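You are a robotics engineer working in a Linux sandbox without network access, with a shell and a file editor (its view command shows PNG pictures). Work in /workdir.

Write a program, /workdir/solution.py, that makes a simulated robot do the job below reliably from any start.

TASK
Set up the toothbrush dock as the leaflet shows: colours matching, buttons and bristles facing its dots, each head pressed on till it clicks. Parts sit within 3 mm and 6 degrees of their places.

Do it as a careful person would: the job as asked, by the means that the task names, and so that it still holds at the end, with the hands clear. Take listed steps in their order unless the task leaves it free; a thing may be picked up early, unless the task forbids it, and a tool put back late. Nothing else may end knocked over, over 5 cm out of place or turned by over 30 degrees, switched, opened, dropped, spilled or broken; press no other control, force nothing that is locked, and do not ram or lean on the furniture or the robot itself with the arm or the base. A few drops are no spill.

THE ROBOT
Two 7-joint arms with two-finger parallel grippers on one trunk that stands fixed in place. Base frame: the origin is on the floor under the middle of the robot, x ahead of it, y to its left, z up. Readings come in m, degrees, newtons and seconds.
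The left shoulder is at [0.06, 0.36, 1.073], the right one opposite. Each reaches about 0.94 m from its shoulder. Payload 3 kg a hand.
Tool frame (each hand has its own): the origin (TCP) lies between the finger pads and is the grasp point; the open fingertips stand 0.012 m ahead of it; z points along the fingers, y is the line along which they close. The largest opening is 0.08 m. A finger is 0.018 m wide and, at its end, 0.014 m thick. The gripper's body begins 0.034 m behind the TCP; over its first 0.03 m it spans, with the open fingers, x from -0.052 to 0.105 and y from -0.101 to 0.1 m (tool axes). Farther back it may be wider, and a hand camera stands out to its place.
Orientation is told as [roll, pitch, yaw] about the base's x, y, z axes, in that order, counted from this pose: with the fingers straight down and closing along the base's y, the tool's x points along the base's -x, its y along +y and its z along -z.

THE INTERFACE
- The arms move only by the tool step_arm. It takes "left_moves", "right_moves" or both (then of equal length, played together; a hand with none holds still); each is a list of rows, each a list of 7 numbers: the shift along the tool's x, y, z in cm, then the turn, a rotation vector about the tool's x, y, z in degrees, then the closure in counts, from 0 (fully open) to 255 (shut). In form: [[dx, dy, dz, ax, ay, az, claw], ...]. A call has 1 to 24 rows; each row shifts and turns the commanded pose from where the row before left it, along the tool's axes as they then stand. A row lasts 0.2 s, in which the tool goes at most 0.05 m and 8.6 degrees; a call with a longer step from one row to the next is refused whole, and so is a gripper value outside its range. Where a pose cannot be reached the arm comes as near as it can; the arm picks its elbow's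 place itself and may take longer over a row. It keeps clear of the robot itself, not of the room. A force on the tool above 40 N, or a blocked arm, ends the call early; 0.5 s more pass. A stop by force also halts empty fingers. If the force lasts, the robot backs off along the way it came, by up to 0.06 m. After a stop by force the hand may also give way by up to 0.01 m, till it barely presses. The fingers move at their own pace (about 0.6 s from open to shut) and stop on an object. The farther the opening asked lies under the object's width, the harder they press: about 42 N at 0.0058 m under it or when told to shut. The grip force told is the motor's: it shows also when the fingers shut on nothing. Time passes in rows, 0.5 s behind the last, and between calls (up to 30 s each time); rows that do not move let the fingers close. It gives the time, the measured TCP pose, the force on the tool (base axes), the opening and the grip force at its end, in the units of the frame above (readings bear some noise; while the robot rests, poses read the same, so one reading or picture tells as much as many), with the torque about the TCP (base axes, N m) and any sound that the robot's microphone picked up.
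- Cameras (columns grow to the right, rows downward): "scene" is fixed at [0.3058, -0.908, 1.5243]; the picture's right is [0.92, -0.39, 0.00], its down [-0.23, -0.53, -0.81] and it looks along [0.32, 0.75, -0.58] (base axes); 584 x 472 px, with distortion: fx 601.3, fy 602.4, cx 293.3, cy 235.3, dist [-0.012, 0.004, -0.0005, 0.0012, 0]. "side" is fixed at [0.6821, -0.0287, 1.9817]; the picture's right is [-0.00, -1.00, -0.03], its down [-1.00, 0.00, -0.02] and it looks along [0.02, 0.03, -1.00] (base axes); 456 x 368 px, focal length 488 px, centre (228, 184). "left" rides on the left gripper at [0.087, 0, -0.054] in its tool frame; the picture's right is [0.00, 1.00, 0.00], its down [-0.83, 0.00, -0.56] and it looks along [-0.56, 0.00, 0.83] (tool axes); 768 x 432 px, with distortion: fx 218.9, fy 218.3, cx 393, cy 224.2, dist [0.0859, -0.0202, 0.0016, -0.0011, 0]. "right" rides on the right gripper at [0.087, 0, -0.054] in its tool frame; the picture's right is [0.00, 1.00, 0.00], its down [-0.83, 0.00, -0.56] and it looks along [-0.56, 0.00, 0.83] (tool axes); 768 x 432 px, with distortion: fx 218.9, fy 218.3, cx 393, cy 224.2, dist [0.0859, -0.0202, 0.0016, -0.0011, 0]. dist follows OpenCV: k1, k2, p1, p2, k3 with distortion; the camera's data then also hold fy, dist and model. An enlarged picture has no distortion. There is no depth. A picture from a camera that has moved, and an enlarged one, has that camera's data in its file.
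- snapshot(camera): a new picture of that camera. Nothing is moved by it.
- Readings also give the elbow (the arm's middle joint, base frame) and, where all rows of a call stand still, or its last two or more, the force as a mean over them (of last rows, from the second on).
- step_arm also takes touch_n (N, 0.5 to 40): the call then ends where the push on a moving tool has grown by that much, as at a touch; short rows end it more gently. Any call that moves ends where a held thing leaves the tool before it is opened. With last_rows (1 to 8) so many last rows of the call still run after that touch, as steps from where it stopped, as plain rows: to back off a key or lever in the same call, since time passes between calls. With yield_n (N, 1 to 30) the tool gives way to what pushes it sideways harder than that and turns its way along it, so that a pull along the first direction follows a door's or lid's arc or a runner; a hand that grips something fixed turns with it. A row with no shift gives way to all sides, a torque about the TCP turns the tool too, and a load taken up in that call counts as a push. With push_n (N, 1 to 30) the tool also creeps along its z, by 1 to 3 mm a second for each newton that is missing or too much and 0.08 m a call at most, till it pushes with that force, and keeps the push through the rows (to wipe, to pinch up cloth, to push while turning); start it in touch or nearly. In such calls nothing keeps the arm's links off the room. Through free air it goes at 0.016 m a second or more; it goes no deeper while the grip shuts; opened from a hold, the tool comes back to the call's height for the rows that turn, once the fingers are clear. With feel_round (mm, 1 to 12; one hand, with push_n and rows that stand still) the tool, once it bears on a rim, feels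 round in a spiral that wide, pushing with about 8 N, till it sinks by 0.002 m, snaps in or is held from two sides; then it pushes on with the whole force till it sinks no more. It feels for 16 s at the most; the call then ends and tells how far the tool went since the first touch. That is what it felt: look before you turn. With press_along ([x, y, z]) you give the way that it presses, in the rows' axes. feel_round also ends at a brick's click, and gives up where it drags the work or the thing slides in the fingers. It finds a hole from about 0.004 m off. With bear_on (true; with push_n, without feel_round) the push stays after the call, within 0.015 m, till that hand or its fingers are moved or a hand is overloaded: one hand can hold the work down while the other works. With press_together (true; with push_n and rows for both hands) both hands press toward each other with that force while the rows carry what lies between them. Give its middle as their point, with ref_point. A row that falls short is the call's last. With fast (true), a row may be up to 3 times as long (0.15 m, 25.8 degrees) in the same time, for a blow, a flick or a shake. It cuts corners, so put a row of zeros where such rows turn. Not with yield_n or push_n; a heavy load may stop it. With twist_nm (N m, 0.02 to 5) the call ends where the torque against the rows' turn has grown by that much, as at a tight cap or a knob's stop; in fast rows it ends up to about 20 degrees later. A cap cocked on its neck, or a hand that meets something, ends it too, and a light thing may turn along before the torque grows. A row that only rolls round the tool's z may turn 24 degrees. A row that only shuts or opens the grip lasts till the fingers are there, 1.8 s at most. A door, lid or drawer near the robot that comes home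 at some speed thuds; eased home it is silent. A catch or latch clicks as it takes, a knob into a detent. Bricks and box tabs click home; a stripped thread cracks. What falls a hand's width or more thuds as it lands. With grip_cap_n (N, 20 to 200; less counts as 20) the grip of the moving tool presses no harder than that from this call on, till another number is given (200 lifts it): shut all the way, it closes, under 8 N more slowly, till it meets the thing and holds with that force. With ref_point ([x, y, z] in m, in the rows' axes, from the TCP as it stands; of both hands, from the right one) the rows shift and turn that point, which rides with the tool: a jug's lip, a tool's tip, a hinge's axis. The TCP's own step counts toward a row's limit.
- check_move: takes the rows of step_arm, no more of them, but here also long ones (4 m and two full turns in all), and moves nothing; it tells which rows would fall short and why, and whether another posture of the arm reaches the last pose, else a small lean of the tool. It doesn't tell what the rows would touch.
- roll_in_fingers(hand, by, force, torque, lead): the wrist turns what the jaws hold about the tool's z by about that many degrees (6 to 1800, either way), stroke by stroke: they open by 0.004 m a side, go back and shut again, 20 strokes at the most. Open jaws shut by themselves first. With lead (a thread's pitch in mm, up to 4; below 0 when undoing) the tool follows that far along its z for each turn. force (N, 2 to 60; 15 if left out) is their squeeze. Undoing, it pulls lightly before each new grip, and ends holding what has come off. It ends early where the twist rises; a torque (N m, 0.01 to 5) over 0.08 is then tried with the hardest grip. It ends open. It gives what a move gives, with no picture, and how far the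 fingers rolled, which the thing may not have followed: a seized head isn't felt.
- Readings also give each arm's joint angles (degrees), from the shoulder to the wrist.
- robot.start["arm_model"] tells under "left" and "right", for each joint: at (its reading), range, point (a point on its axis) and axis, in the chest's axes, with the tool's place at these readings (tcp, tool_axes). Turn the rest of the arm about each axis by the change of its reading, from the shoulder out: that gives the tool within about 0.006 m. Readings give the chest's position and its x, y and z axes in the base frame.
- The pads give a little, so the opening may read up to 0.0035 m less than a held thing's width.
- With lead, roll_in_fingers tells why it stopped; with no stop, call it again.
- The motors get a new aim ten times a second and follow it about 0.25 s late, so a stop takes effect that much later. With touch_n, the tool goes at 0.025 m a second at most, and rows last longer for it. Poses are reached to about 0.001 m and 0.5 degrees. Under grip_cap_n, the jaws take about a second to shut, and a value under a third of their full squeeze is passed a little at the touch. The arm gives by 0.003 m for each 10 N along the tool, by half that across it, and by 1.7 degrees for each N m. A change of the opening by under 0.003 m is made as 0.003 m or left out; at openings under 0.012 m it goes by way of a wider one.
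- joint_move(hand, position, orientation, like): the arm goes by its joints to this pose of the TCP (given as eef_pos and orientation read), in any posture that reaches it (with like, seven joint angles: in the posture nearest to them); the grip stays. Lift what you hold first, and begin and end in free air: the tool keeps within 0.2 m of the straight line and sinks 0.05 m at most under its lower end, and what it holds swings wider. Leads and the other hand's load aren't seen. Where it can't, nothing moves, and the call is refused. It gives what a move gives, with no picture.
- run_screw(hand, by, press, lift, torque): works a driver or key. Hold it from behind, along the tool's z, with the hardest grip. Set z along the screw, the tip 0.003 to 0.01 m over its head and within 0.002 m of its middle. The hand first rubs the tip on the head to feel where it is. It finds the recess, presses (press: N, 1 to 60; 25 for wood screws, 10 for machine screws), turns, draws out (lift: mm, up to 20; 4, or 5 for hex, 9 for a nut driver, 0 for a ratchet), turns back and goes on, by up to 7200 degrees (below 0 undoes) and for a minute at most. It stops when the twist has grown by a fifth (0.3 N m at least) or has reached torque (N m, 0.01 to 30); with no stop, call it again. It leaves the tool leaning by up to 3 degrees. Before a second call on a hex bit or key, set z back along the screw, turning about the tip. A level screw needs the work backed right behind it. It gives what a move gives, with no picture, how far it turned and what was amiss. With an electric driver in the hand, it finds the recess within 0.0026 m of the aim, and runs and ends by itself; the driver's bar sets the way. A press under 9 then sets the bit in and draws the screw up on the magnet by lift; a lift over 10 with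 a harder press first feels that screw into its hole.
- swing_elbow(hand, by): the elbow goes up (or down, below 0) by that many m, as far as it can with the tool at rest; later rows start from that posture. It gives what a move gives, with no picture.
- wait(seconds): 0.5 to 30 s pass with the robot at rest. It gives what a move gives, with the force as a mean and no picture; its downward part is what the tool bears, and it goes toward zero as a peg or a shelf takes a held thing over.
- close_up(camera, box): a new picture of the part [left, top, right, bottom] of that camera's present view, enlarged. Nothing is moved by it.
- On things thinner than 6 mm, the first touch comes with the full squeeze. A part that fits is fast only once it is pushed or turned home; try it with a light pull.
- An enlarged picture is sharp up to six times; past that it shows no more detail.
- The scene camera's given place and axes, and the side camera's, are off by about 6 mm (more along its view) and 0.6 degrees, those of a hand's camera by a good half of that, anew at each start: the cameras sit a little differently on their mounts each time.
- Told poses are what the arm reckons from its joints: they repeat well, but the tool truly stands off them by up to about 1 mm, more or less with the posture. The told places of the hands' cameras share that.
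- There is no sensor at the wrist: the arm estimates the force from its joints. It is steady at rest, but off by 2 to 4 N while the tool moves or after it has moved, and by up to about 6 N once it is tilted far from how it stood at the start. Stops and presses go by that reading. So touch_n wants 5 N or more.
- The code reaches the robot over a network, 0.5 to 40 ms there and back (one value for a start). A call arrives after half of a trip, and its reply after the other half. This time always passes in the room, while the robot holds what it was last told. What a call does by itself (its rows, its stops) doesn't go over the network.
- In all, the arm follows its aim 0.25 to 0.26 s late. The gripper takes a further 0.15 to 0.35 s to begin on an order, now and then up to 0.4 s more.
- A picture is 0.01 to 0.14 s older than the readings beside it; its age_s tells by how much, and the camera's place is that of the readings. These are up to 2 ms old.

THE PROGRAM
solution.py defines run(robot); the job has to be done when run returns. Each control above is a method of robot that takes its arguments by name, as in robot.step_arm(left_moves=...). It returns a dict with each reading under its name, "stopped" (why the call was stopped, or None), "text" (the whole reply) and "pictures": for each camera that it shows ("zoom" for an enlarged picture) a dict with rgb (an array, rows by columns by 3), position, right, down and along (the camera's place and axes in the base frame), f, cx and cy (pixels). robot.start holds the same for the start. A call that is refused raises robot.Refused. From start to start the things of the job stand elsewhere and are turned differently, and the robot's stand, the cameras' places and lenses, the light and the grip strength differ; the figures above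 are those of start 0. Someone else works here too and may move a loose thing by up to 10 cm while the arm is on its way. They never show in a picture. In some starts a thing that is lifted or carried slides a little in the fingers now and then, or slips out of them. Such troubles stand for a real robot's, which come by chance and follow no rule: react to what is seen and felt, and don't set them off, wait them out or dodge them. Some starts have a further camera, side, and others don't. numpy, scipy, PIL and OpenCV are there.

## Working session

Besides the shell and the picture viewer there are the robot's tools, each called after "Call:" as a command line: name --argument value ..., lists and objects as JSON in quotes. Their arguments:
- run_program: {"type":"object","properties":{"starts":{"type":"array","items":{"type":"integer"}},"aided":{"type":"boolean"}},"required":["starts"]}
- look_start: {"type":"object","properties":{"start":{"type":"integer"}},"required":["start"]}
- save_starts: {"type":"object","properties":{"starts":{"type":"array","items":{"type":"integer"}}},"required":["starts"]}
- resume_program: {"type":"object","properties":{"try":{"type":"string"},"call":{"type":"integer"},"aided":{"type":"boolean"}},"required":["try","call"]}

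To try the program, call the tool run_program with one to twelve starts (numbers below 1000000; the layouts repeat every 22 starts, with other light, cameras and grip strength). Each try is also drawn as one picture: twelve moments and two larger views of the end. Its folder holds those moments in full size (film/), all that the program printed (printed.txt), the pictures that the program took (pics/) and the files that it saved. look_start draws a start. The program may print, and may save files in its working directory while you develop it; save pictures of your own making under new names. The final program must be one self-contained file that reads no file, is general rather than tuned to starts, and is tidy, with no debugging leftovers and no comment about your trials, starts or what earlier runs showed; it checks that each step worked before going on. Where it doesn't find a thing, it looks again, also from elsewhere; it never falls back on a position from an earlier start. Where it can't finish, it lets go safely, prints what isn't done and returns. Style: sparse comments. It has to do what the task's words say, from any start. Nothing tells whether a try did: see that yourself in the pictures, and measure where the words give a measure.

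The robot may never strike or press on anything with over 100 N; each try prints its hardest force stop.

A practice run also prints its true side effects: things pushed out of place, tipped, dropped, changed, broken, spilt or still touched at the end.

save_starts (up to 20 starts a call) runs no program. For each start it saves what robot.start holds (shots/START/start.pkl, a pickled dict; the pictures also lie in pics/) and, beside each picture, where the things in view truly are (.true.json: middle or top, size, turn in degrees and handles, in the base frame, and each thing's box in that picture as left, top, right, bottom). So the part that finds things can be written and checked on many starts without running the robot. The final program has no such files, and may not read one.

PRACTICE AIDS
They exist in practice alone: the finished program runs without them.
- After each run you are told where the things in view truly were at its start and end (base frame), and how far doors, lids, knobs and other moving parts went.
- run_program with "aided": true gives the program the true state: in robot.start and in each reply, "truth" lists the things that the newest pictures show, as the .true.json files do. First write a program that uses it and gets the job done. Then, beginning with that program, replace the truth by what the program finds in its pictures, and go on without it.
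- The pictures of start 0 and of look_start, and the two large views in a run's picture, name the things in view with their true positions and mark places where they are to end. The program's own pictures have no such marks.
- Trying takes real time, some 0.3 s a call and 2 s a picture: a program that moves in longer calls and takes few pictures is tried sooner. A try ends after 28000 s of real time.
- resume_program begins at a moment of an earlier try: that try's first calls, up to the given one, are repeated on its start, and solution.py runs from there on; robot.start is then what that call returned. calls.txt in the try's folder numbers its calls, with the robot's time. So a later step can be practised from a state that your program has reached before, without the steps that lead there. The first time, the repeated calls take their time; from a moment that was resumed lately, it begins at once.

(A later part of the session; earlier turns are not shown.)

View /workdir/pics/a.png

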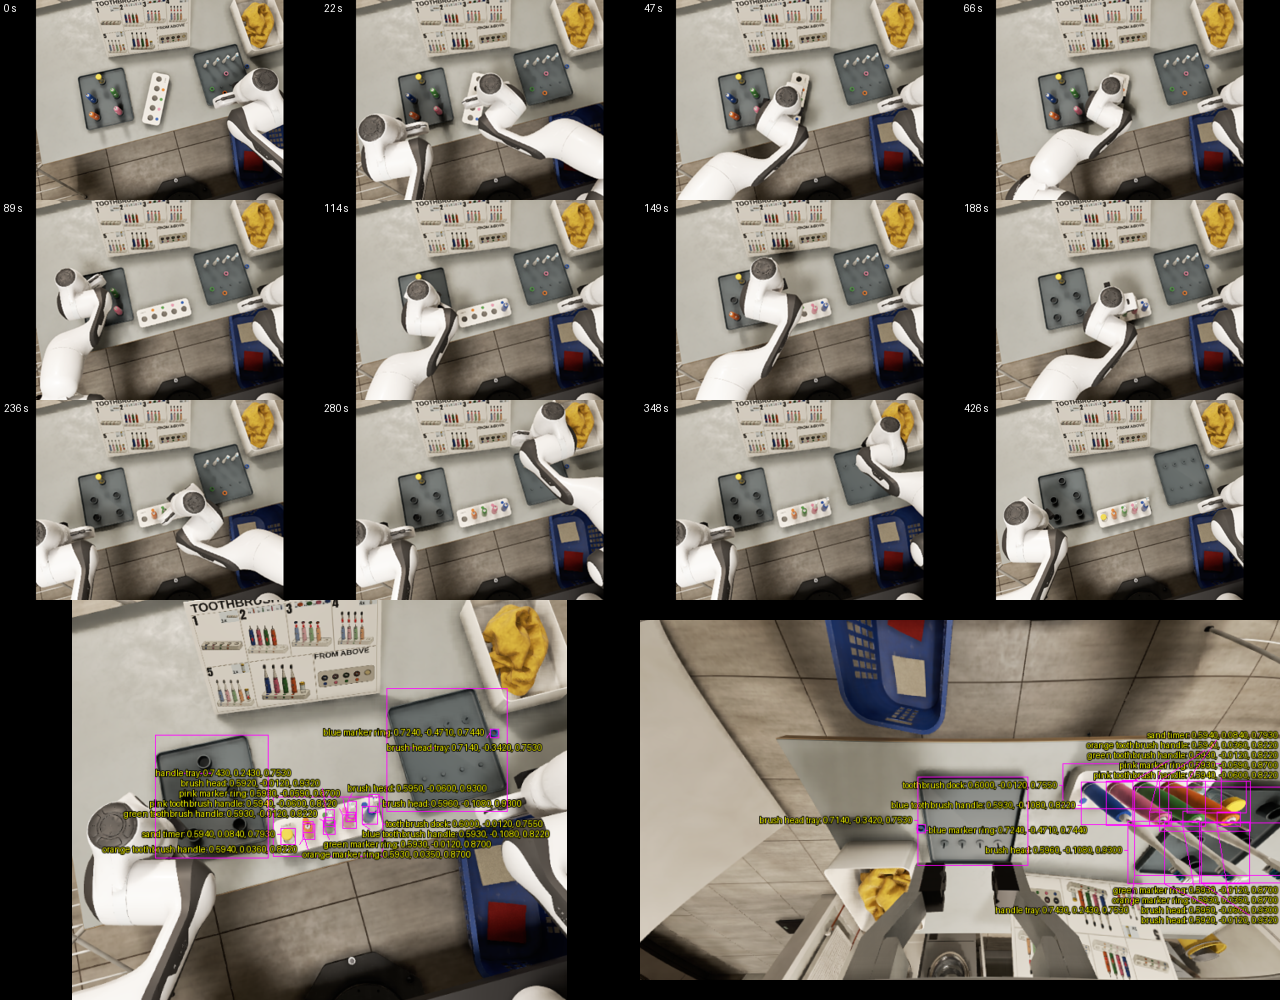

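```bash
cd /workdir && ls && cat lib0.py && cat e1.py
```

```text
cal0.py
e1.py
lib0.py
m1.py
mont.py
pics
runs
shots
solution.py
start0
vis0.py
import numpy as np, time, pickle
from scipy.spatial.transform import Rotation as Rot
R0=np.diag([-1.,1,-1])
def rpy(o): return Rot.from_euler('xyz',o,degrees=True).as_matrix()@R0
def Rz(a): return Rot.from_euler('z',a,degrees=True).as_matrix()
def Ry(a): return Rot.from_euler('y',a,degrees=True).as_matrix()
def tool(az,tilt=0): return Rz(az)@Ry(-tilt)@R0
class A:
    def __init__(s,robot,h):
        s.r=robot;s.h=h;s.last=robot.start;s.cmd=s.pose();s.claw=int(round(255*(1-robot.start[h+'_grip_width']/0.08)))
        s.claw=min(255,max(0,s.claw))
    def pose(s): return np.array(s.last[s.h+'_eef_pos']),rpy(s.last[s.h+'_orientation'])
    def step(s,rows,**k):
        t=time.time()
        s.last=s.r.step_arm(**{s.h+'_moves':rows},**k)
        L=s.last;h=s.h
        print(h,len(rows),k or '','t=%.1f'%L['clock'],L[h+'_eef_pos'],L[h+'_orientation'],'F',L[h+'_force'],'w',L[h+'_grip_width'],L[h+'_gripper_force'],'q',[round(x) for x in L[h+'_joint angles']],L['stopped'] or '')
        for l in L['text'].split('\n'):
            if not l.startswith(('left_','right_','chest','clock','left joints','right joints','stopped in')): print('    |',l)
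        return L
    def go(s,p,R=None,w=None,v=0.03,a=7,hold=1,**k):
        p0,Ra=s.cmd; p=np.array(p,float)
        if R is None: R=Ra
        if w is not None: s.claw=int(round(255*(1-w/0.08)))
        rv=Rot.from_matrix(Ra.T@R).as_rotvec()
        n=max(1,int(np.ceil(max(np.linalg.norm(p-p0)/v,np.degrees(np.linalg.norm(rv))/a))))
        rows=[];Rc=Ra
        for i in range(n):
            rows.append([*(Rc.T@(p-p0)/n*100),*np.degrees(rv/n),s.claw]); Rc=Rc@Rot.from_rotvec(rv/n).as_matrix()
        rows+=[[0,0,0,0,0,0,s.claw]]*hold
        rows=[[float(x) for x in r] for r in rows]
        for i in range(0,len(rows),24):
            L=s.step(rows[i:i+24],**k)
            if L['stopped']: break
        s.cmd=s.pose() if L['stopped'] else (p,R)
        pm,Rm=s.pose()
        if np.linalg.norm(pm-p)>0.003: print('      err mm',np.round((pm-p)*1000,1),'deg',np.round(Rot.from_matrix(Rm@R.T).as_rotvec(degrees=True),2))
        return L
    def grip(s,w,**k):
        s.claw=int(round(255*(1-w/0.08))); return s.step([[0,0,0,0,0,0,s.claw]],**k)
    def zoom(s,P,half):
        import cv2
        p,R=s.pose()
        c=R.T@(np.array(P)-p)-np.array([.087,0,-.054])
        M=np.array([[0,1,0],[-.8276,0,-.5613],[-.5613,0,.8276]]); c=M@c
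        uv=cv2.projectPoints(c[None],np.zeros(3),np.zeros(3),np.array([[218.9,0,393],[0,218.3,224.2],[0,0,1]]),np.array([0.0859,-0.0202,0.0016,-0.0011,0]))[0].ravel()
        hp=218.9*half/c[2]
        box=[int(max(0,uv[0]-hp)),int(max(0,uv[1]-hp)),int(min(768,uv[0]+hp)),int(min(432,uv[1]+hp))]
        t=time.time()
        r=s.r.close_up(camera=s.h,box=box); z=r['pictures']['zoom']
        s.T=r.get('truth')
        return z
def find(robot,name):
    return [t for t in robot.start['truth'] if name in t['name']]

def wrap(a): return (a+180)%360-180
def fly(a,p,az,tilt=0,w=None):
    p0=a.cmd[0];az0,t0=a.at
    n=int(max(abs(az-az0)//150+1,1))
    for i in range(1,n+1):
        L=a.go(p0+(np.array(p)-p0)*i/n,tool(az0+(az-az0)*i/n,t0+(tilt-t0)*i/n),w=w)
    a.at=(az,tilt);return L
import json
def run(robot):
    L=A(robot,'left');R=A(robot,'right');L.at=R.at=(0,0)
    known={}
    def upd(T):
        for t in T or []:
            n=t['name']
            if n=='brush head': continue
            if n in known and np.linalg.norm(np.array(known[n]['centre'])-t['centre'])>0.004 and n!=upd.held: print('MOVED',n,known[n]['centre'],t['centre'],t['tilt'])
            known[n]=t
    upd.held=None
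    upd(robot.start['truth'])
    heads=[t for t in robot.start['truth'] if t['name']=='brush head']
    def look(a,P,h):
        a.zoom(P,h);upd(a.T);return a.T
    def get(n): return np.array(known[n]['centre']),known[n]['yaw']
    def over(a):
        r=robot.close_up(camera=a.h,box=[137,40,649,328]);upd(r['truth'])
    p=L.cmd[0];L.go([p[0],min(p[1],0.4),p[2]])
    fly(L,[0.66,0.30,1.05],0,-15);over(L)
    fly(R,[0.66,-0.45,1.05],0,-15);over(R)
    fly(L,[0.62,0.0,1.05],0,-15);over(L)
    fly(L,[0.55,0.30,1.05],0,0)
    fly(R,[0.62,-0.15,1.05],0,-15);over(R)
    fly(R,[0.5,-0.35,1.05],0,0)
    D='toothbrush dock'
    d,yaw=get(D)
    for a,sg in ((R,-1),(L,1)):
        c=np.array([min(d[0]-0.06,0.68),d[1]+0.04*sg,0.93])
        for off,az,tilt in [((0,0,0),0,0),((-.02,0,0),-120*sg,0),((-.02,0,0),40*sg,0),((-0.02,0,-.05),0,28),((-.04,0.04*sg,.03),0,-20)]:
            fly(a,c+off,az,tilt);look(a,d+[0,0,.015],0.13)
        fly(a,[0.5,0.35*sg,1.05],0,0)
    ht,_=get('brush head tray');lt,ly=get('handle tray')
    ymax=lt[1]-0.115*abs(np.sin(np.radians(ly)))-0.135*abs(np.cos(np.radians(ly)));ymin=ht[1]+0.125
    tgt=np.array([ht[0]-0.115,np.clip(0.02,ymin+0.135,ymax-0.135)])
    d,yaw=get(D);turn=wrap(90-yaw)
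    best=min([(abs(az+turn/2+80),az) for az in yaw+90+180*np.arange(-3,3)]);az=best[1]
    sx=min([(np.linalg.norm((d+Rz(yaw)@[s,.006,0])[:2]-[.06,.36]),s) for s in(.024,-.024)])[1]
    p=d+Rz(yaw)@[sx,.006,0];far=np.linalg.norm(p[:2]-[.06,.36])>0.77
    tilt=12*np.sign(np.cos(np.radians(az+28))) if far else 0
    fly(L,[min(p[0],0.7),p[1],0.97],az,tilt,w=0.034);fly(L,[p[0],p[1],0.81],az,tilt)
    look(L,[p[0],p[1],0.77],0.07)
    d,yaw=get(D);p=d+Rz(yaw)@[sx,.006,0];L.go([p[0],p[1],0.81])
    L.go([p[0],p[1],0.769],touch_n=8);L.grip(0);upd.held=D
    L.go([p[0],p[1],0.81]);q=np.r_[tgt,0]+Rz(90)@[sx,.006,0]
    fly(L,[q[0],q[1],0.81],az+turn,tilt);look(L,[q[0],q[1],0.80],0.1);print(known[D])
    L.go([q[0],q[1],0.765],touch_n=12);L.grip(0.034);L.go([q[0],q[1],0.97]);look(L,[q[0],q[1],0.77],0.13);upd.held=None;print(known[D])
    cols=['blue','pink','green','orange']
    def hole(k):
        d,yaw=get(D);return (d+Rz(yaw)@[(k-2)*.048,.006,0])[:2],yaw
    for k,c in enumerate(cols):
        n=c+' toothbrush handle';h,y=get(n);az=y+90
        fly(L,[L.cmd[0][0],L.cmd[0][1],1.03],*L.at)
        fly(L,[h[0],h[1],0.93],az,0,w=0.036) if False else (fly(L,[h[0],h[1],1.0],az,0,w=0.036),L.go([h[0],h[1],0.92]))
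        look(L,h,0.06);h,y=get(n)
        L.go([h[0],h[1],0.8625]);L.grip(0);upd.held=n
        L.go([h[0],h[1],0.90]);L.go([h[0],h[1],1.025])
        q,dy=hole(k);fly(L,[q[0],q[1],1.025],dy-270);q,dy=hole(k)
        L.go([q[0],q[1],0.90]);look(L,[q[0],q[1],0.83],0.08);print(known[n])
        L.go([q[0],q[1],0.855],touch_n=8);L.grip(0.036);L.go([q[0],q[1],0.92]);look(L,[q[0],q[1],0.83],0.07);upd.held=None;print('RES',known[n],q)
    fly(L,[L.cmd[0][0],L.cmd[0][1],1.03],*L.at);fly(L,[0.55,0.35,1.05],0,0)
    for k,c in enumerate(cols):
        n=c+' marker ring';h,y=get(n)
        tilt=12 if h[0]>ht[0]-0.02 else 0
        fly(R,[h[0],h[1],0.96],0,tilt,w=0.032);R.go([h[0],h[1],0.82]);look(R,h,0.03);h,y=get(n)
        R.go([h[0],h[1],0.79]);R.go([h[0],h[1],h[2]+0.0095],touch_n=6);R.grip(0);upd.held=n
        R.go([h[0],h[1],0.79]);R.go([h[0],h[1],0.93])
        q,_=get(c+' toothbrush handle');fly(R,[q[0],q[1],0.93],30,tilt);R.go([q[0],q[1],0.912]);look(R,[q[0],q[1],0.885],0.04);print(known[n])
        R.go([q[0],q[1],0.872],touch_n=8);R.grip(0.032);R.go([q[0],q[1],0.92]);look(R,[q[0],q[1],0.87],0.03);upd.held=None;print('RES',known[n],known[c+' toothbrush handle']['centre'])
        R.go([q[0],q[1],0.96])
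    for k,c in enumerate(cols):
        h=np.array(heads[k]['centre']);az=heads[k]['yaw']+90
        fly(R,[h[0],h[1],0.99],az,0,w=0.026);R.go([h[0],h[1],0.87]);look(R,h,0.05)
        R.go([h[0],h[1],0.823]);R.grip(0);R.go([h[0],h[1],0.86],v=0.01);R.go([h[0],h[1],1.045])
        q,_=get(c+' toothbrush handle');fly(R,[q[0],q[1],1.045],hole(k)[1]+90);R.go([q[0],q[1],0.98]);T=look(R,[q[0],q[1],0.91],0.06)
        print([t for t in T if t['name']=='brush head' and t['centre'][2]>0.9])
        R.go([q[0],q[1],0.935],touch_n=8)
        for i in range(5):
            R.go(R.cmd[0]-[0,0,0.002],hold=2)
            if abs(R.last['right_force'][2])>32 or R.last['stopped']: break
        R.grip(0.026);R.go([q[0],q[1],0.99]);T=look(R,[q[0],q[1],0.91],0.06)
        print('RES',[t for t in T if t['name']=='brush head' and t['centre'][2]>0.85 and abs(t['centre'][1]-q[1])<0.02],known[c+' toothbrush handle'])
        R.go([q[0],q[1],1.0])
    fly(R,[0.5,-0.35,1.05],0,0)
    n='sand timer';h,y=get(n);az=np.degrees(np.arctan2(h[1]-.36,h[0]-.06))
    fly(L,[h[0],h[1],0.92],az,28,w=0.04);L.go([h[0],h[1],0.87]);look(L,h,0.06)
    L.go([h[0],h[1],0.829]);L.grip(0);upd.held=n;L.go([h[0],h[1],0.88])
    q,dy=hole(4);fly(L,[q[0],q[1]+0.04,0.88],dy-180,28);L.go([q[0],q[1],0.868]);look(L,[q[0],q[1],0.8],0.07);print(known[n])
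    L.go([q[0],q[1],0.82],touch_n=8);L.grip(0.04);L.go([q[0],q[1]+0.02,0.88]);look(L,[q[0],q[1],0.8],0.07);print('RES',known[n],q)
    fly(L,[0.6,0.3,1.0],-60,0)
```

```bash
cd /workdir && cat vis0.py && cat cal0.py && cat mont.py && ls runs runs/008_start7 && ls runs/008_start7/pics | head -100 && ls shots/0 shots/0/pics
```

```text
import json,cv2,numpy as np
def load(f):
    c=json.load(open(f.replace('.png','.json')))
    for k in('position','right','down','along'): c[k]=np.array(c[k])
    c['rgb']=cv2.imread(f)[:,:,::-1].copy(); return c
def proj(c,P):
    M=np.array([c['right'],c['down'],c['along']]); X=(np.asarray(P,float).reshape(-1,3)-c['position'])@M.T
    x=X[:,0]/X[:,2];y=X[:,1]/X[:,2]
    if 'dist' in c:
        k1,k2,p1,p2,k3=c['dist'];r=x*x+y*y;g=1+k1*r+k2*r*r+k3*r**3
        x,y=x*g+2*p1*x*y+p2*(r+2*x*x),y*g+p1*(r+2*y*y)+2*p2*x*y
    return np.c_[x*c['f']+c['cx'],y*c.get('fy',c['f'])+c['cy']]
def ortho(c,o,ex,ey,hx,hy,res):
    xs=np.arange(-hx,hx,res);ys=np.arange(hy,-hy,-res)
    X,Y=np.meshgrid(xs,ys);P=np.array(o)+X[...,None]*np.array(ex)+Y[...,None]*np.array(ey)
    uv=proj(c,P).reshape(*X.shape,2).astype(np.float32)
    return cv2.remap(c['rgb'],uv[...,0],uv[...,1],cv2.INTER_LINEAR),xs,ys
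import glob,sys
from vis0 import *
from scipy.spatial.transform import Rotation as Rot
from scipy.optimize import least_squares
from scipy.ndimage import gaussian_filter1d, maximum_filter1d
def rot(v): return cv2.Rodrigues(np.asarray(v,float))[0]
def Rz(a): return rot([0,0,np.radians(a)])
class View:
    def __init__(s,c,m=np.zeros(6)):
        s.img=c['rgb'].astype(np.float32);s.f=c['f'];s.c=np.array([c['cx'],c['cy']])
        u,_,vt=np.linalg.svd(np.array([c['right'],c['down'],c['along']]));s.M0=u@vt;s.p0=np.array(c['position']);s.set(m)
    def set(s,m): s.pos=s.p0+m[:3]@s.M0; s.M=rot(m[3:6])@s.M0; return s
    def proj(s,P):
        X=(P-s.pos)@s.M.T; return X[...,:2]/X[...,2:]*s.f+s.c
    def samp(s,uv): 
        uv=uv.astype(np.float32);return cv2.remap(s.img,uv[...,0],uv[...,1],cv2.INTER_LINEAR,borderMode=cv2.BORDER_REPLICATE)
def dockmodel(g=(0.048,0.01375,0.031,0.0075,0.0)):
    a=np.linspace(0,2*np.pi,24,endpoint=False);n=np.c_[np.cos(a),np.sin(a),0*a];P=[];N=[]
    for k in range(5):
        P.append([(k-2)*g[0],0,0]+g[1]*n);N.append(n)
        if k<4:P.append([(k-2)*g[0],-g[2],g[4]]+g[3]*n);N.append(n)
    return np.vstack(P),np.vstack(N)
def track(v,P,N,R,t,sig):
    rng=np.random.default_rng(0)
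    for it,reach in enumerate([45,12,5,3]):
        W=P@R.T+t;uv=v.proj(W);T=np.cross(N,[0,0,1])@R.T
        tg=v.proj(W+1e-4*T)-uv;n=np.c_[-tg[:,1],tg[:,0]];n/=np.linalg.norm(n,axis=1)[:,None]
        n*=np.sign(((v.proj(W+1e-4*N@R.T)-uv)*n).sum(1))[:,None]
        s=np.arange(-reach-3,reach+3.1,.5)
        pr=v.samp(uv[:,None]+s[None,:,None]*n[:,None]).min(2)
        d=gaussian_filter1d(pr,2,axis=1,order=1)/(gaussian_filter1d(pr,4,axis=1)+20)
        ok=(uv>5).all(1)&(uv<np.array(v.img.shape[1::-1])-5).all(1)
        d[~ok]=0
        J=np.stack([((v.proj(W+1e-5*e)-uv)*n).sum(1)/1e-5 for e in np.eye(3)]+[((v.proj(t+(W-t)@rot(1e-5*e).T)-uv)*n).sum(1)/1e-5 for e in np.eye(3)],1)
        if it==0:
            D=rng.normal(size=(4000,6))*sig
            sc=gaussian_filter1d(maximum_filter1d(np.clip(d,0,.05),5,axis=1),3,axis=1)
            idx=np.clip(np.round((D@J.T-s[0])*2).astype(int),0,len(s)-1)
            dx=D[sc[np.arange(len(P)),idx].sum(1).argmax()]
        else:
            k=d[:,6:-6].argmax(1)+6;i=np.arange(len(P));a,b,c=d[i,k-1],d[i,k],d[i,k+1]
            off=s[k]+.5*np.clip(.5*(a-c)/np.minimum(a-2*b+c,-1e-9),-1,1);w0=(b>.025)*1.
            dx=np.zeros(6)
            for _ in range(6):
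                r=off-J@dx;w=w0/(1+(r/(reach/6))**2)
                dx=np.linalg.solve((J.T*w)@J+np.diag(1/sig**2),(J.T*w)@off)
            pts=uv+off[:,None]*n;good=(w0>0)&(abs(off-J@dx)<1.2)
        t=t+dx[:3];R=rot(dx[3:])@R
    return R,t,(good,pts,n),np.std((off-J@dx)[good])
def calib(fs,d,yaw,verbose=True,free=False):
    P,N=dockmodel();R=Rz(yaw);t=np.array(d)+R@[0,.006,.015];V=[];Ms=[]
    for f in fs:
        v=View(load(f));R2,t2,m,sd=track(v,P,N,R,t,np.array([.005,.005,.005,.01,.01,.02]))
        if verbose:print(f[-12:],np.round((t2-t)*1000,1),np.round(Rot.from_matrix(R2@R.T).as_rotvec(degrees=True),2),m[0].sum(),round(sd,2))
        V.append(v);Ms.append(m)
    def res(x,split=False):
        g=np.array([0.048,0.01375,0.031,0.0075,0.0])+(x[10:15] if free else 0)
        W=dockmodel(g)[0]@Rz(yaw+x[9]).T+t+x[6:9];o=[]
        for v,(g_,pts,n) in zip(V,Ms):
            o.append((((v.set(x[:6]).proj(W)-pts)*n).sum(1))[g_])
        return o if split else np.concatenate(o+[x[:3]/.004,x[3:6]/.006])
    r=least_squares(res,np.zeros(15 if free else 10),x_scale=np.r_[[.001]*3,[.003]*3,[.001]*3,.2,[.001]*(5 if free else 0)],loss='soft_l1')
    x=r.x
    print('cam',np.round(x[:3]*1000,2),np.round(np.degrees(x[3:6]),2),'dock',np.round(x[6:9]*1000,2),round(x[9],2),np.round(x[10:]*1000,2),'rms',[round(float(np.sqrt((o**2).mean())),2) for o in res(x,True)])
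    return x
if __name__=='__main__':
    fs=sorted(glob.glob('runs/006_start6/pics/*zoom.png'))
    for F in (fs[:8],fs[8:]):
        calib(F,[0.737,0.02,0.755],-33)
        calib(F,[0.737,0.02,0.755],-33,False,True)
        calib(F[:6],[0.737,0.02,0.755],-33,False)
        calib([F[i] for i in (0,2,5,6,7)],[0.737,0.02,0.755],-33,False)
        calib([F[i] for i in (0,1,5,6)],[0.737,0.02,0.755],-33,False)
        calib([F[i] for i in (0,2,7)],[0.737,0.02,0.755],-33,False)
import sys,cv2,numpy as np
def mont(ims,cols,out,w=None,labels=None):
    ims=[cv2.imread(i) if isinstance(i,str) else i for i in ims]
    if w: ims=[cv2.resize(i,(w,int(i.shape[0]*w/i.shape[1])),interpolation=cv2.INTER_AREA if w<i.shape[1] else cv2.INTER_CUBIC) for i in ims]
    H=max(i.shape[0] for i in ims);W=max(i.shape[1] for i in ims)
    rows=(len(ims)+cols-1)//cols
    M=np.zeros((rows*H,cols*W,3),np.uint8)
    for k,i in enumerate(ims):
        r,c=divmod(k,cols); M[r*H:r*H+i.shape[0],c*W:c*W+i.shape[1]]=i
        if labels: cv2.putText(M,str(labels[k]),(c*W+4,r*H+16),0,0.55,(0,255,255),2)
    cv2.imwrite(out,M)
if __name__=='__main__':
    out=sys.argv[1];cols=int(sys.argv[2]);w=int(sys.argv[3])
    fs=sys.argv[4:]
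    mont(fs,cols,out,w or None,[f.replace('/pics','').replace('runs/','').replace('.png','') for f in fs])
runs:
001_start0
003_start0
004_start0
005_start0
006_start6
007_start6
008_start7

runs/008_start7:
calls.txt
film
film.png
pics
printed.txt
solution.py
000_left.json
000_left.png
000_right.json
000_right.png
000_scene.json
000_scene.png
000_side.json
000_side.png
004_zoom.json
004_zoom.png
006_zoom.json
006_zoom.png
009_zoom.json
009_zoom.png
013_zoom.json
013_zoom.png
017_zoom.json
017_zoom.png
019_zoom.json
019_zoom.png
023_zoom.json
023_zoom.png
026_zoom.json
026_zoom.png
028_zoom.json
028_zoom.png
032_zoom.json
032_zoom.png
035_zoom.json
035_zoom.png
039_zoom.json
039_zoom.png
041_zoom.json
041_zoom.png
043_zoom.json
043_zoom.png
049_zoom.json
049_zoom.png
056_zoom.json
056_zoom.png
061_zoom.json
061_zoom.png
066_zoom.json
066_zoom.png
077_zoom.json
077_zoom.png
081_zoom.json
081_zoom.png
087_zoom.json
087_zoom.png
095_zoom.json
095_zoom.png
099_zoom.json
099_zoom.png
106_zoom.json
106_zoom.png
115_zoom.json
115_zoom.png
120_zoom.json
120_zoom.png
126_zoom.json
126_zoom.png
135_zoom.json
135_zoom.png
140_zoom.json
140_zoom.png
147_zoom.json
147_zoom.png
156_zoom.json
156_zoom.png
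160_zoom.json
160_zoom.png
164_zoom.json
164_zoom.png
173_zoom.json
173_zoom.png
178_zoom.json
178_zoom.png
182_zoom.json
182_zoom.png
191_zoom.json
191_zoom.png
195_zoom.json
195_zoom.png
199_zoom.json
199_zoom.png
208_zoom.json
208_zoom.png
212_zoom.json
212_zoom.png
217_zoom.json
217_zoom.png
226_zoom.json
226_zoom.png
235_zoom.json
235_zoom.png
241_zoom.json
241_zoom.png
249_zoom.json
249_zoom.png
shots/0:
pics
start.pkl

shots/0/pics:
000_left.json
000_left.png
000_left.true.json
000_right.json
000_right.png
000_right.true.json
000_scene.json
000_scene.png
000_scene.true.json
000_side.json
000_side.png
000_side.true.json
```

View /workdir/start0/pics/000_scene.png

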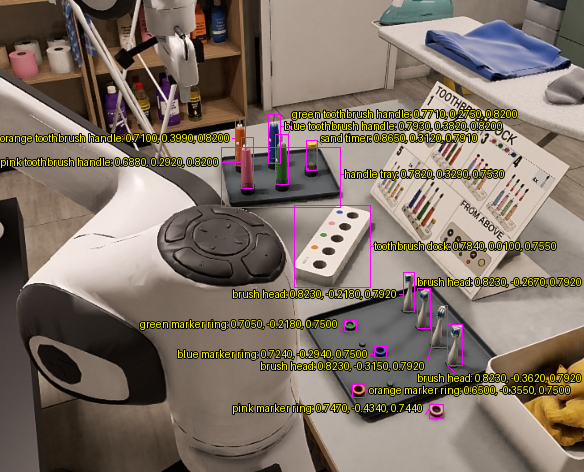

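```bash
cd /workdir && python3 mont.py pics/m.png 2 768 runs/008_start7/pics/{004,006,009,013}_zoom.png && cat runs/008_start7/pics/004_zoom.json && cat shots/0/pics/000_side.true.json | head -c 3000
```

```text
{"position": [0.5903, 0.2995, 1.1236], "right": [-0.0034, 1.0, 0.0013], "down": [0.9428, 0.0028, 0.3336], "along": [0.3336, 0.0024, -0.9428], "f": 341.4, "cx": 382.7, "cy": 275.9, "age_s": 0.046}{"time_s": 0.0, "things": [{"name": "toothbrush dock", "centre": [0.784, 0.01, 0.755], "size": [0.25, 0.084, 0.03], "yaw": -137.0, "tilt": 0, "foot_top_z": [0.74, 0.77], "box": [182, 104, 270, 196]}, {"name": "blue toothbrush handle", "centre": [0.793, 0.382, 0.82], "size": [0.026, 0.026, 0.147], "yaw": -77.0, "tilt": 0, "foot_top_z": [0.746, 0.893], "box": [58, 138, 83, 152]}, {"name": "blue marker ring", "centre": [0.724, -0.294, 0.75], "size": [0.021, 0.02, 0.008], "yaw": 139.0, "tilt": 0, "foot_top_z": [0.746, 0.754], "box": [343, 169, 352, 178]}, {"name": "pink toothbrush handle", "centre": [0.688, 0.292, 0.82], "size": [0.026, 0.026, 0.147], "yaw": -142.0, "tilt": 0, "foot_top_z": [0.746, 0.893], "box": [98, 183, 119, 194]}, {"name": "pink marker ring", "centre": [0.747, -0.434, 0.744], "size": [0.021, 0.02, 0.008], "yaw": 116.0, "tilt": 0, "foot_top_z": [0.74, 0.748], "box": [399, 160, 408, 168]}, {"name": "green toothbrush handle", "centre": [0.771, 0.275, 0.82], "size": [0.026, 0.026, 0.147], "yaw": -92.0, "tilt": 0, "foot_top_z": [0.746, 0.893], "box": [105, 148, 126, 161]}, {"name": "green marker ring", "centre": [0.705, -0.218, 0.75], "size": [0.021, 0.02, 0.008], "yaw": -90.0, "tilt": 0, "foot_top_z": [0.746, 0.754], "box": [313, 177, 322, 185]}, {"name": "orange toothbrush handle", "centre": [0.71, 0.399, 0.82], "size": [0.026, 0.026, 0.147], "yaw": -52.0,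 "tilt": 0, "foot_top_z": [0.746, 0.893], "box": [51, 174, 77, 185]}, {"name": "orange marker ring", "centre": [0.65, -0.355, 0.75], "size": [0.021, 0.02, 0.008], "yaw": -144.0, "tilt": 0, "foot_top_z": [0.746, 0.754], "box": [368, 199, 377, 207]}, {"name": "sand timer", "centre": [0.865, 0.312, 0.791], "size": [0.026, 0.026, 0.09], "yaw": -102.0, "tilt": 0, "foot_top_z": [0.746, 0.836], "box": [92, 108, 111, 123]}, {"name": "brush head", "centre": [0.823, -0.218, 0.792], "size": [0.016, 0.019, 0.086], "yaw": -110.0, "tilt": 0, "foot_top_z": [0.749, 0.835], "box": [314, 128, 325, 136]}, {"name": "brush head", "centre": [0.823, -0.267, 0.792], "size": [0.016, 0.019, 0.086], "yaw": -75.0, "tilt": 0, "foot_top_z": [0.749, 0.835], "box": [333, 128, 346, 136]}, {"name": "brush head", "centre": [0.823, -0.315, 0.792], "size": [0.016, 0.019, 0.086], "yaw": -55.0, "tilt": 0, "foot_top_z": [0.749, 0.835], "box": [352, 127, 368, 136]}, {"name": "brush head", "centre": [0.823, -0.362, 0.792], "size": [0.016, 0.019, 0.086], "yaw": -100.0, "tilt": 0, "foot_top_z": [0.749, 0.835], "box": [372, 127, 387, 136]}, {"name": "handle tray", "centre": [0.782, 0.329, 0.753], "size": [0.23, 0.27, 0.026], "yaw": -102.0, "tilt": 0, "foot_top_z": [0.74, 0.766], "box": [46, 91, 155, 212]}]}
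```

View /workdir/pics/m.png

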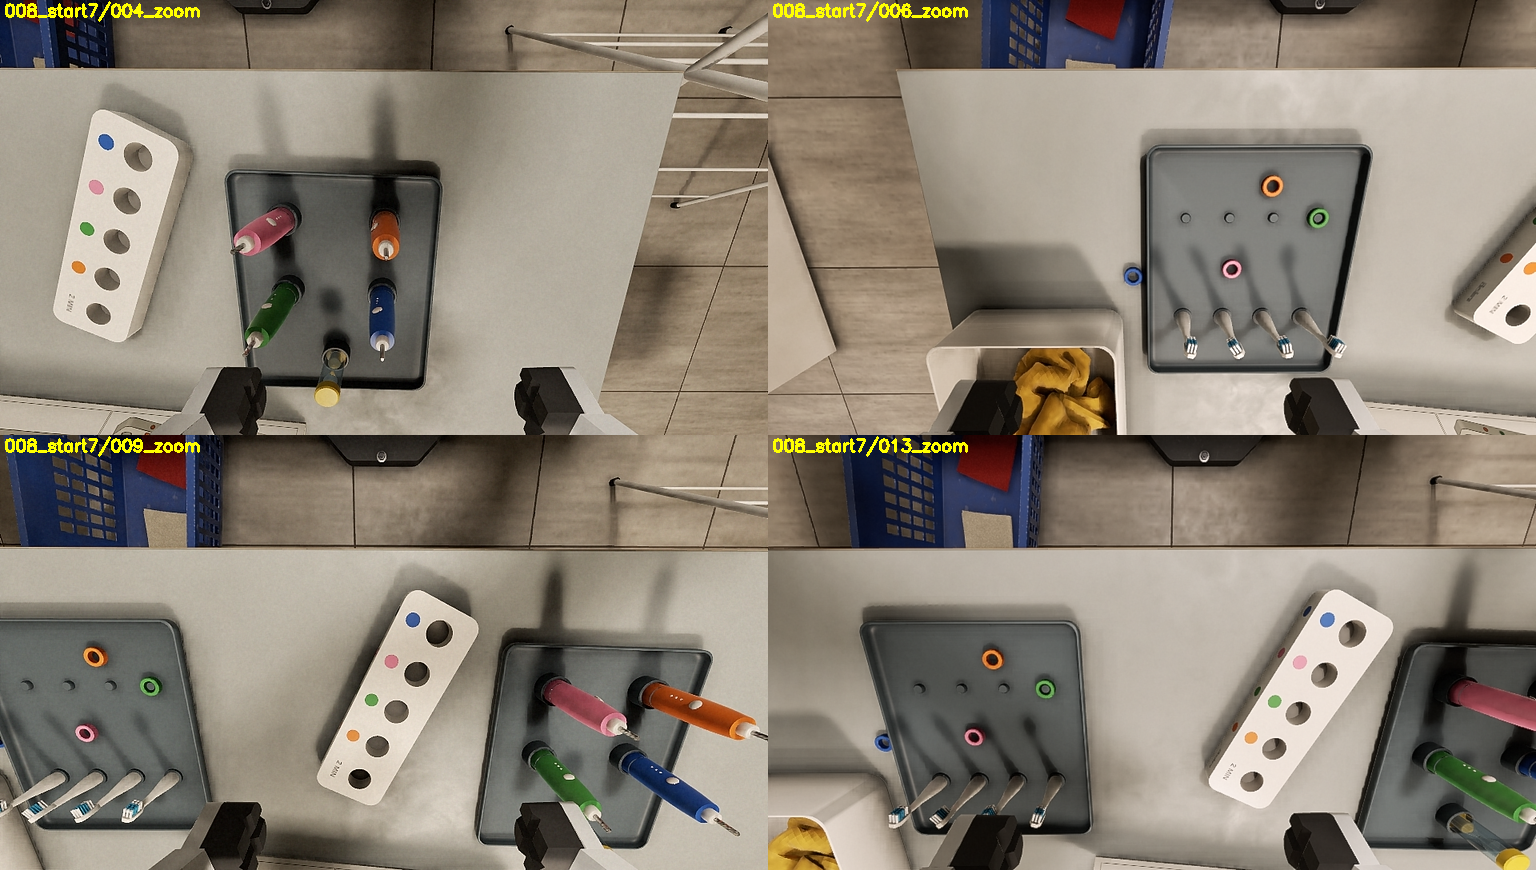

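```bash
cd /workdir && sed -n '205,262p' runs/008_start7/calls.txt | cut -c1-150; grep -n "brush head" runs/008_start7/printed.txt | cut -c1-420
```

```text
205 314.5 s close_up
206 315.6 s step_arm
207 316.7 s step_arm
208 318.2 s step_arm
209 320.3 s step_arm
210 323.4 s step_arm
211 326.5 s step_arm
212 327.8 s step_arm
213 327.9 s close_up
214 329.2 s step_arm
215 330.4 s step_arm
216 331.4 s step_arm
217 332.6 s step_arm
218 333.7 s step_arm
219 334.8 s step_arm
220 336.3 s step_arm
221 337.4 s step_arm
222 337.4 s close_up
223 338.3 s step_arm
224 343.2 s step_arm
225 344.7 s step_arm
226 344.7 s close_up
227 345.8 s step_arm
228 346.9 s step_arm
229 348.4 s step_arm
230 350.5 s step_arm
231 355.4 s step_arm
232 356.8 s step_arm
233 356.8 s close_up
234 357.8 s step_arm
235 358.9 s step_arm
236 360.0 s step_arm
237 361.1 s step_arm
238 362.2 s step_arm
239 363.3 s step_arm
240 365.0 s step_arm
241 365.9 s step_arm
242 365.9 s close_up
243 366.8 s step_arm
244 370.3 s step_arm
245 373.9 s step_arm
246 375.4 s step_arm
247 375.4 s close_up
248 376.5 s step_arm
249 377.6 s step_arm
250 379.1 s step_arm
251 381.2 s step_arm
252 384.7 s step_arm
253 388.2 s step_arm
254 389.5 s step_arm
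255 389.5 s close_up
256 390.9 s step_arm
257 392.0 s step_arm
258 393.1 s step_arm
259 394.2 s step_arm
260 395.3 s step_arm
261 396.4 s step_arm
262 398.0 s step_arm
178:[{'name': 'brush head', 'centre': [0.593, -0.109, 0.949], 'size': [0.016, 0.019, 0.086], 'yaw': 90.0, 'tilt': 1, 'foot_top_z': [0.906, 0.992]}]
188:RES [{'name': 'brush head', 'centre': [0.596, -0.108, 0.93], 'size': [0.016, 0.019, 0.086], 'yaw': 90.0, 'tilt': 1, 'foot_top_z': [0.887, 0.973]}] {'name': 'blue toothbrush handle', 'centre': [0.593, -0.108, 0.822], 'size': [0.026, 0.026, 0.147], 'yaw': 91.0, 'tilt': 0, 'foot_top_z': [0.748, 0.895]}
200:[{'name': 'brush head', 'centre': [0.596, -0.108, 0.93], 'size': [0.016, 0.019, 0.086], 'yaw': 90.0, 'tilt': 1, 'foot_top_z': [0.887, 0.973]}, {'name': 'brush head', 'centre': [0.593, -0.059, 0.949], 'size': [0.016, 0.019, 0.086], 'yaw': 90.0, 'tilt': 0, 'foot_top_z': [0.906, 0.992]}]
210:RES [{'name': 'brush head', 'centre': [0.596, -0.06, 0.93], 'size': [0.016, 0.019, 0.086], 'yaw': 90.0, 'tilt': 0, 'foot_top_z': [0.887, 0.973]}] {'name': 'pink toothbrush handle', 'centre': [0.594, -0.06, 0.822], 'size': [0.026, 0.026, 0.147], 'yaw': 90.0, 'tilt': 0, 'foot_top_z': [0.748, 0.895]}
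221:[{'name': 'brush head', 'centre': [0.596, -0.108, 0.93], 'size': [0.016, 0.019, 0.086], 'yaw': 90.0, 'tilt': 1, 'foot_top_z': [0.887, 0.973]}, {'name': 'brush head', 'centre': [0.595, -0.06, 0.93], 'size': [0.016, 0.019, 0.086], 'yaw': 90.0, 'tilt': 0, 'foot_top_z': [0.887, 0.973]}, {'name': 'brush head', 'centre': [0.593, -0.012, 0.938], 'size': [0.016, 0.019, 0.086], 'yaw': 90.0, 'tilt': 0, 'foot_top_z': [0.895
235:RES [{'name': 'brush head', 'centre': [0.594, -0.012, 0.932], 'size': [0.016, 0.019, 0.086], 'yaw': 89.0, 'tilt': 2, 'foot_top_z': [0.889, 0.976]}] {'name': 'green toothbrush handle', 'centre': [0.593, -0.012, 0.822], 'size': [0.026, 0.026, 0.147], 'yaw': 91.0, 'tilt': 0, 'foot_top_z': [0.748, 0.895]}
247:[{'name': 'brush head', 'centre': [0.596, -0.108, 0.93], 'size': [0.016, 0.019, 0.086], 'yaw': 90.0, 'tilt': 1, 'foot_top_z': [0.887, 0.973]}, {'name': 'brush head', 'centre': [0.595, -0.06, 0.93], 'size': [0.016, 0.019, 0.086], 'yaw': 90.0, 'tilt': 0, 'foot_top_z': [0.887, 0.973]}, {'name': 'brush head', 'centre': [0.592, -0.012, 0.932], 'size': [0.016, 0.019, 0.086], 'yaw': 90.0, 'tilt': 4, 'foot_top_z': [0.889
```

```bash
cd /workdir && sed -n '170,190p' runs/008_start7/printed.txt | cut -c1-230; sed -n '186,205p' runs/008_start7/calls.txt | cut -c1-150; python3 mont.py pics/m.png 2 768 runs/008_start7/pics/{173,178,182,191}_zoom.png
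```

```text
right 5  t=281.8 [0.772, -0.2687, 0.8677] [-0.2, 0.4, -20.2] F [-0.3, 0.6, -0.3] w 0.0256 0.0 q [8, 44, -1, 84, 1, 53, 27] 
right 3  t=282.9 [0.7723, -0.2688, 0.8207] [-0.2, 0.4, -20.2] F [-0.4, 0.1, 0.2] w 0.0256 0.1 q [8, 48, -1, 84, 1, 49, 27] 
right 1  t=284.0 [0.7724, -0.2685, 0.8218] [-0.1, 0.4, -20.2] F [0.3, 0.9, 0.8] w 0.0116 37.2 q [8, 48, -1, 84, 1, 49, 27] 
right 5  t=285.5 [0.772, -0.2688, 0.8585] [-0.2, 0.4, -20.2] F [0.3, 1.2, -0.2] w 0.0116 37.4 q [8, 44, -1, 84, 1, 52, 27] 
right 8  t=287.6 [0.7733, -0.2689, 1.0436] [-0.1, 0.2, -20.2] F [0.0, -0.3, -1.8] w 0.0116 37.1 q [8, 33, -1, 75, 1, 72, 27] 
right 16  t=291.3 [0.6837, -0.1885, 1.044] [0.2, 0.1, 79.7] F [0.7, -1.3, 0.4] w 0.0116 36.8 q [2, 19, 15, 98, -5, 64, -61] 
right 16  t=295.0 [0.5947, -0.1092, 1.0443] [-0.2, -0.1, 179.7] F [0.3, -0.6, 1.1] w 0.0116 36.9 q [-3, 10, 29, 111, -5, 60, -151] 
right 4  t=296.3 [0.5941, -0.1087, 0.9789] [-0.1, -0.1, -179.8] F [0.4, 0.2, 1.1] w 0.0116 36.1 q [-2, 15, 28, 116, -9, 52, -149] 
[{'name': 'brush head', 'centre': [0.593, -0.109, 0.949], 'size': [0.016, 0.019, 0.086], 'yaw': 90.0, 'tilt': 1, 'foot_top_z': [0.906, 0.992]}]
right 3 {'touch_n': 8} t=297.7 [0.5944, -0.1084, 0.9674] [-0.1, -0.2, -179.8] F [0.5, -0.8, -0.2] w 0.0116 37.5 q [-2, 16, 28, 116, -9, 50, -149] stopped in row 1 (right hand): the force on the tool changed by as much as was asked
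      err mm [ 0.4 -0.4 32.4] deg [0.1 0.2 0.2]
right 3  t=298.8 [0.5943, -0.1083, 0.9658] [-0.1, -0.1, -179.8] F [-0.1, -0.1, 0.6] w 0.0116 37.7 q [-2, 16, 28, 116, -9, 50, -149] 
right 3  t=299.9 [0.5945, -0.1083, 0.9638] [-0.1, -0.1, -179.8] F [0.7, -0.1, 0.6] w 0.0116 36.9 q [-2, 16, 28, 116, -10, 50, -148] 
right 3  t=301.1 [0.5943, -0.1082, 0.9621] [-0.1, -0.1, -179.8] F [-0.1, 0.2, 0.4] w 0.0116 37.4 q [-2, 16, 28, 116, -10, 50, -148] 
right 3  t=302.1 [0.5945, -0.1082, 0.961] [-0.2, -0.1, -179.8] F [0.3, 0.2, 3.4] w 0.0116 37.0 q [-2, 16, 28, 116, -10, 50, -148] 
right 3  t=303.2 [0.5948, -0.1081, 0.9603] [-0.2, 0.0, -179.8] F [0.9, -0.2, 5.4] w 0.0116 36.6 q [-2, 16, 28, 116, -10, 49, -148] 
right 1  t=304.8 [0.5947, -0.1082, 0.9602] [-0.1, -0.2, -179.8] F [0.5, -0.2, 1.0] w 0.0256 0.1 q [-2, 17, 28, 116, -10, 50, -148] 
right 3  t=305.9 [0.5938, -0.1087, 0.9909] [-0.2, -0.1, -179.8] F [-0.2, 0.8, -0.5] w 0.0256 0.1 q [-2, 14, 29, 115, -8, 53, -150] 
RES [{'name': 'brush head', 'centre': [0.596, -0.108, 0.93], 'size': [0.016, 0.019, 0.086], 'yaw': 90.0, 'tilt': 1, 'foot_top_z': [0.887, 0.973]}] {'name': 'blue toothbrush handle', 'centre': [0.593, -0.108, 0.822], 'size': [0.026
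right 2  t=306.8 [0.5937, -0.1087, 1.0003] [-0.1, -0.2, -179.8] F [0.8, -0.7, -1.5] w 0.0256 0.1 q [-2, 13, 29, 115, -7, 54, -150] 
right 13  t=309.9 [0.6833, -0.2124, 0.9956] [-0.1, -0.1, 97.2] F [-0.4, 1.9, -1.2] w 0.0256 0.0 q [0, 20, 14, 103, -6, 57, -80] 
186 285.5 s step_arm
187 287.6 s step_arm
188 291.3 s step_arm
189 295.0 s step_arm
190 296.3 s step_arm
191 296.3 s close_up
192 297.7 s step_arm
193 298.8 s step_arm
194 299.9 s step_arm
195 301.1 s step_arm
196 302.1 s step_arm
197 303.2 s step_arm
198 304.8 s step_arm
199 305.9 s step_arm
200 305.9 s close_up
201 306.8 s step_arm
202 309.9 s step_arm
203 313.0 s step_arm
204 314.5 s step_arm
205 314.5 s close_up
```

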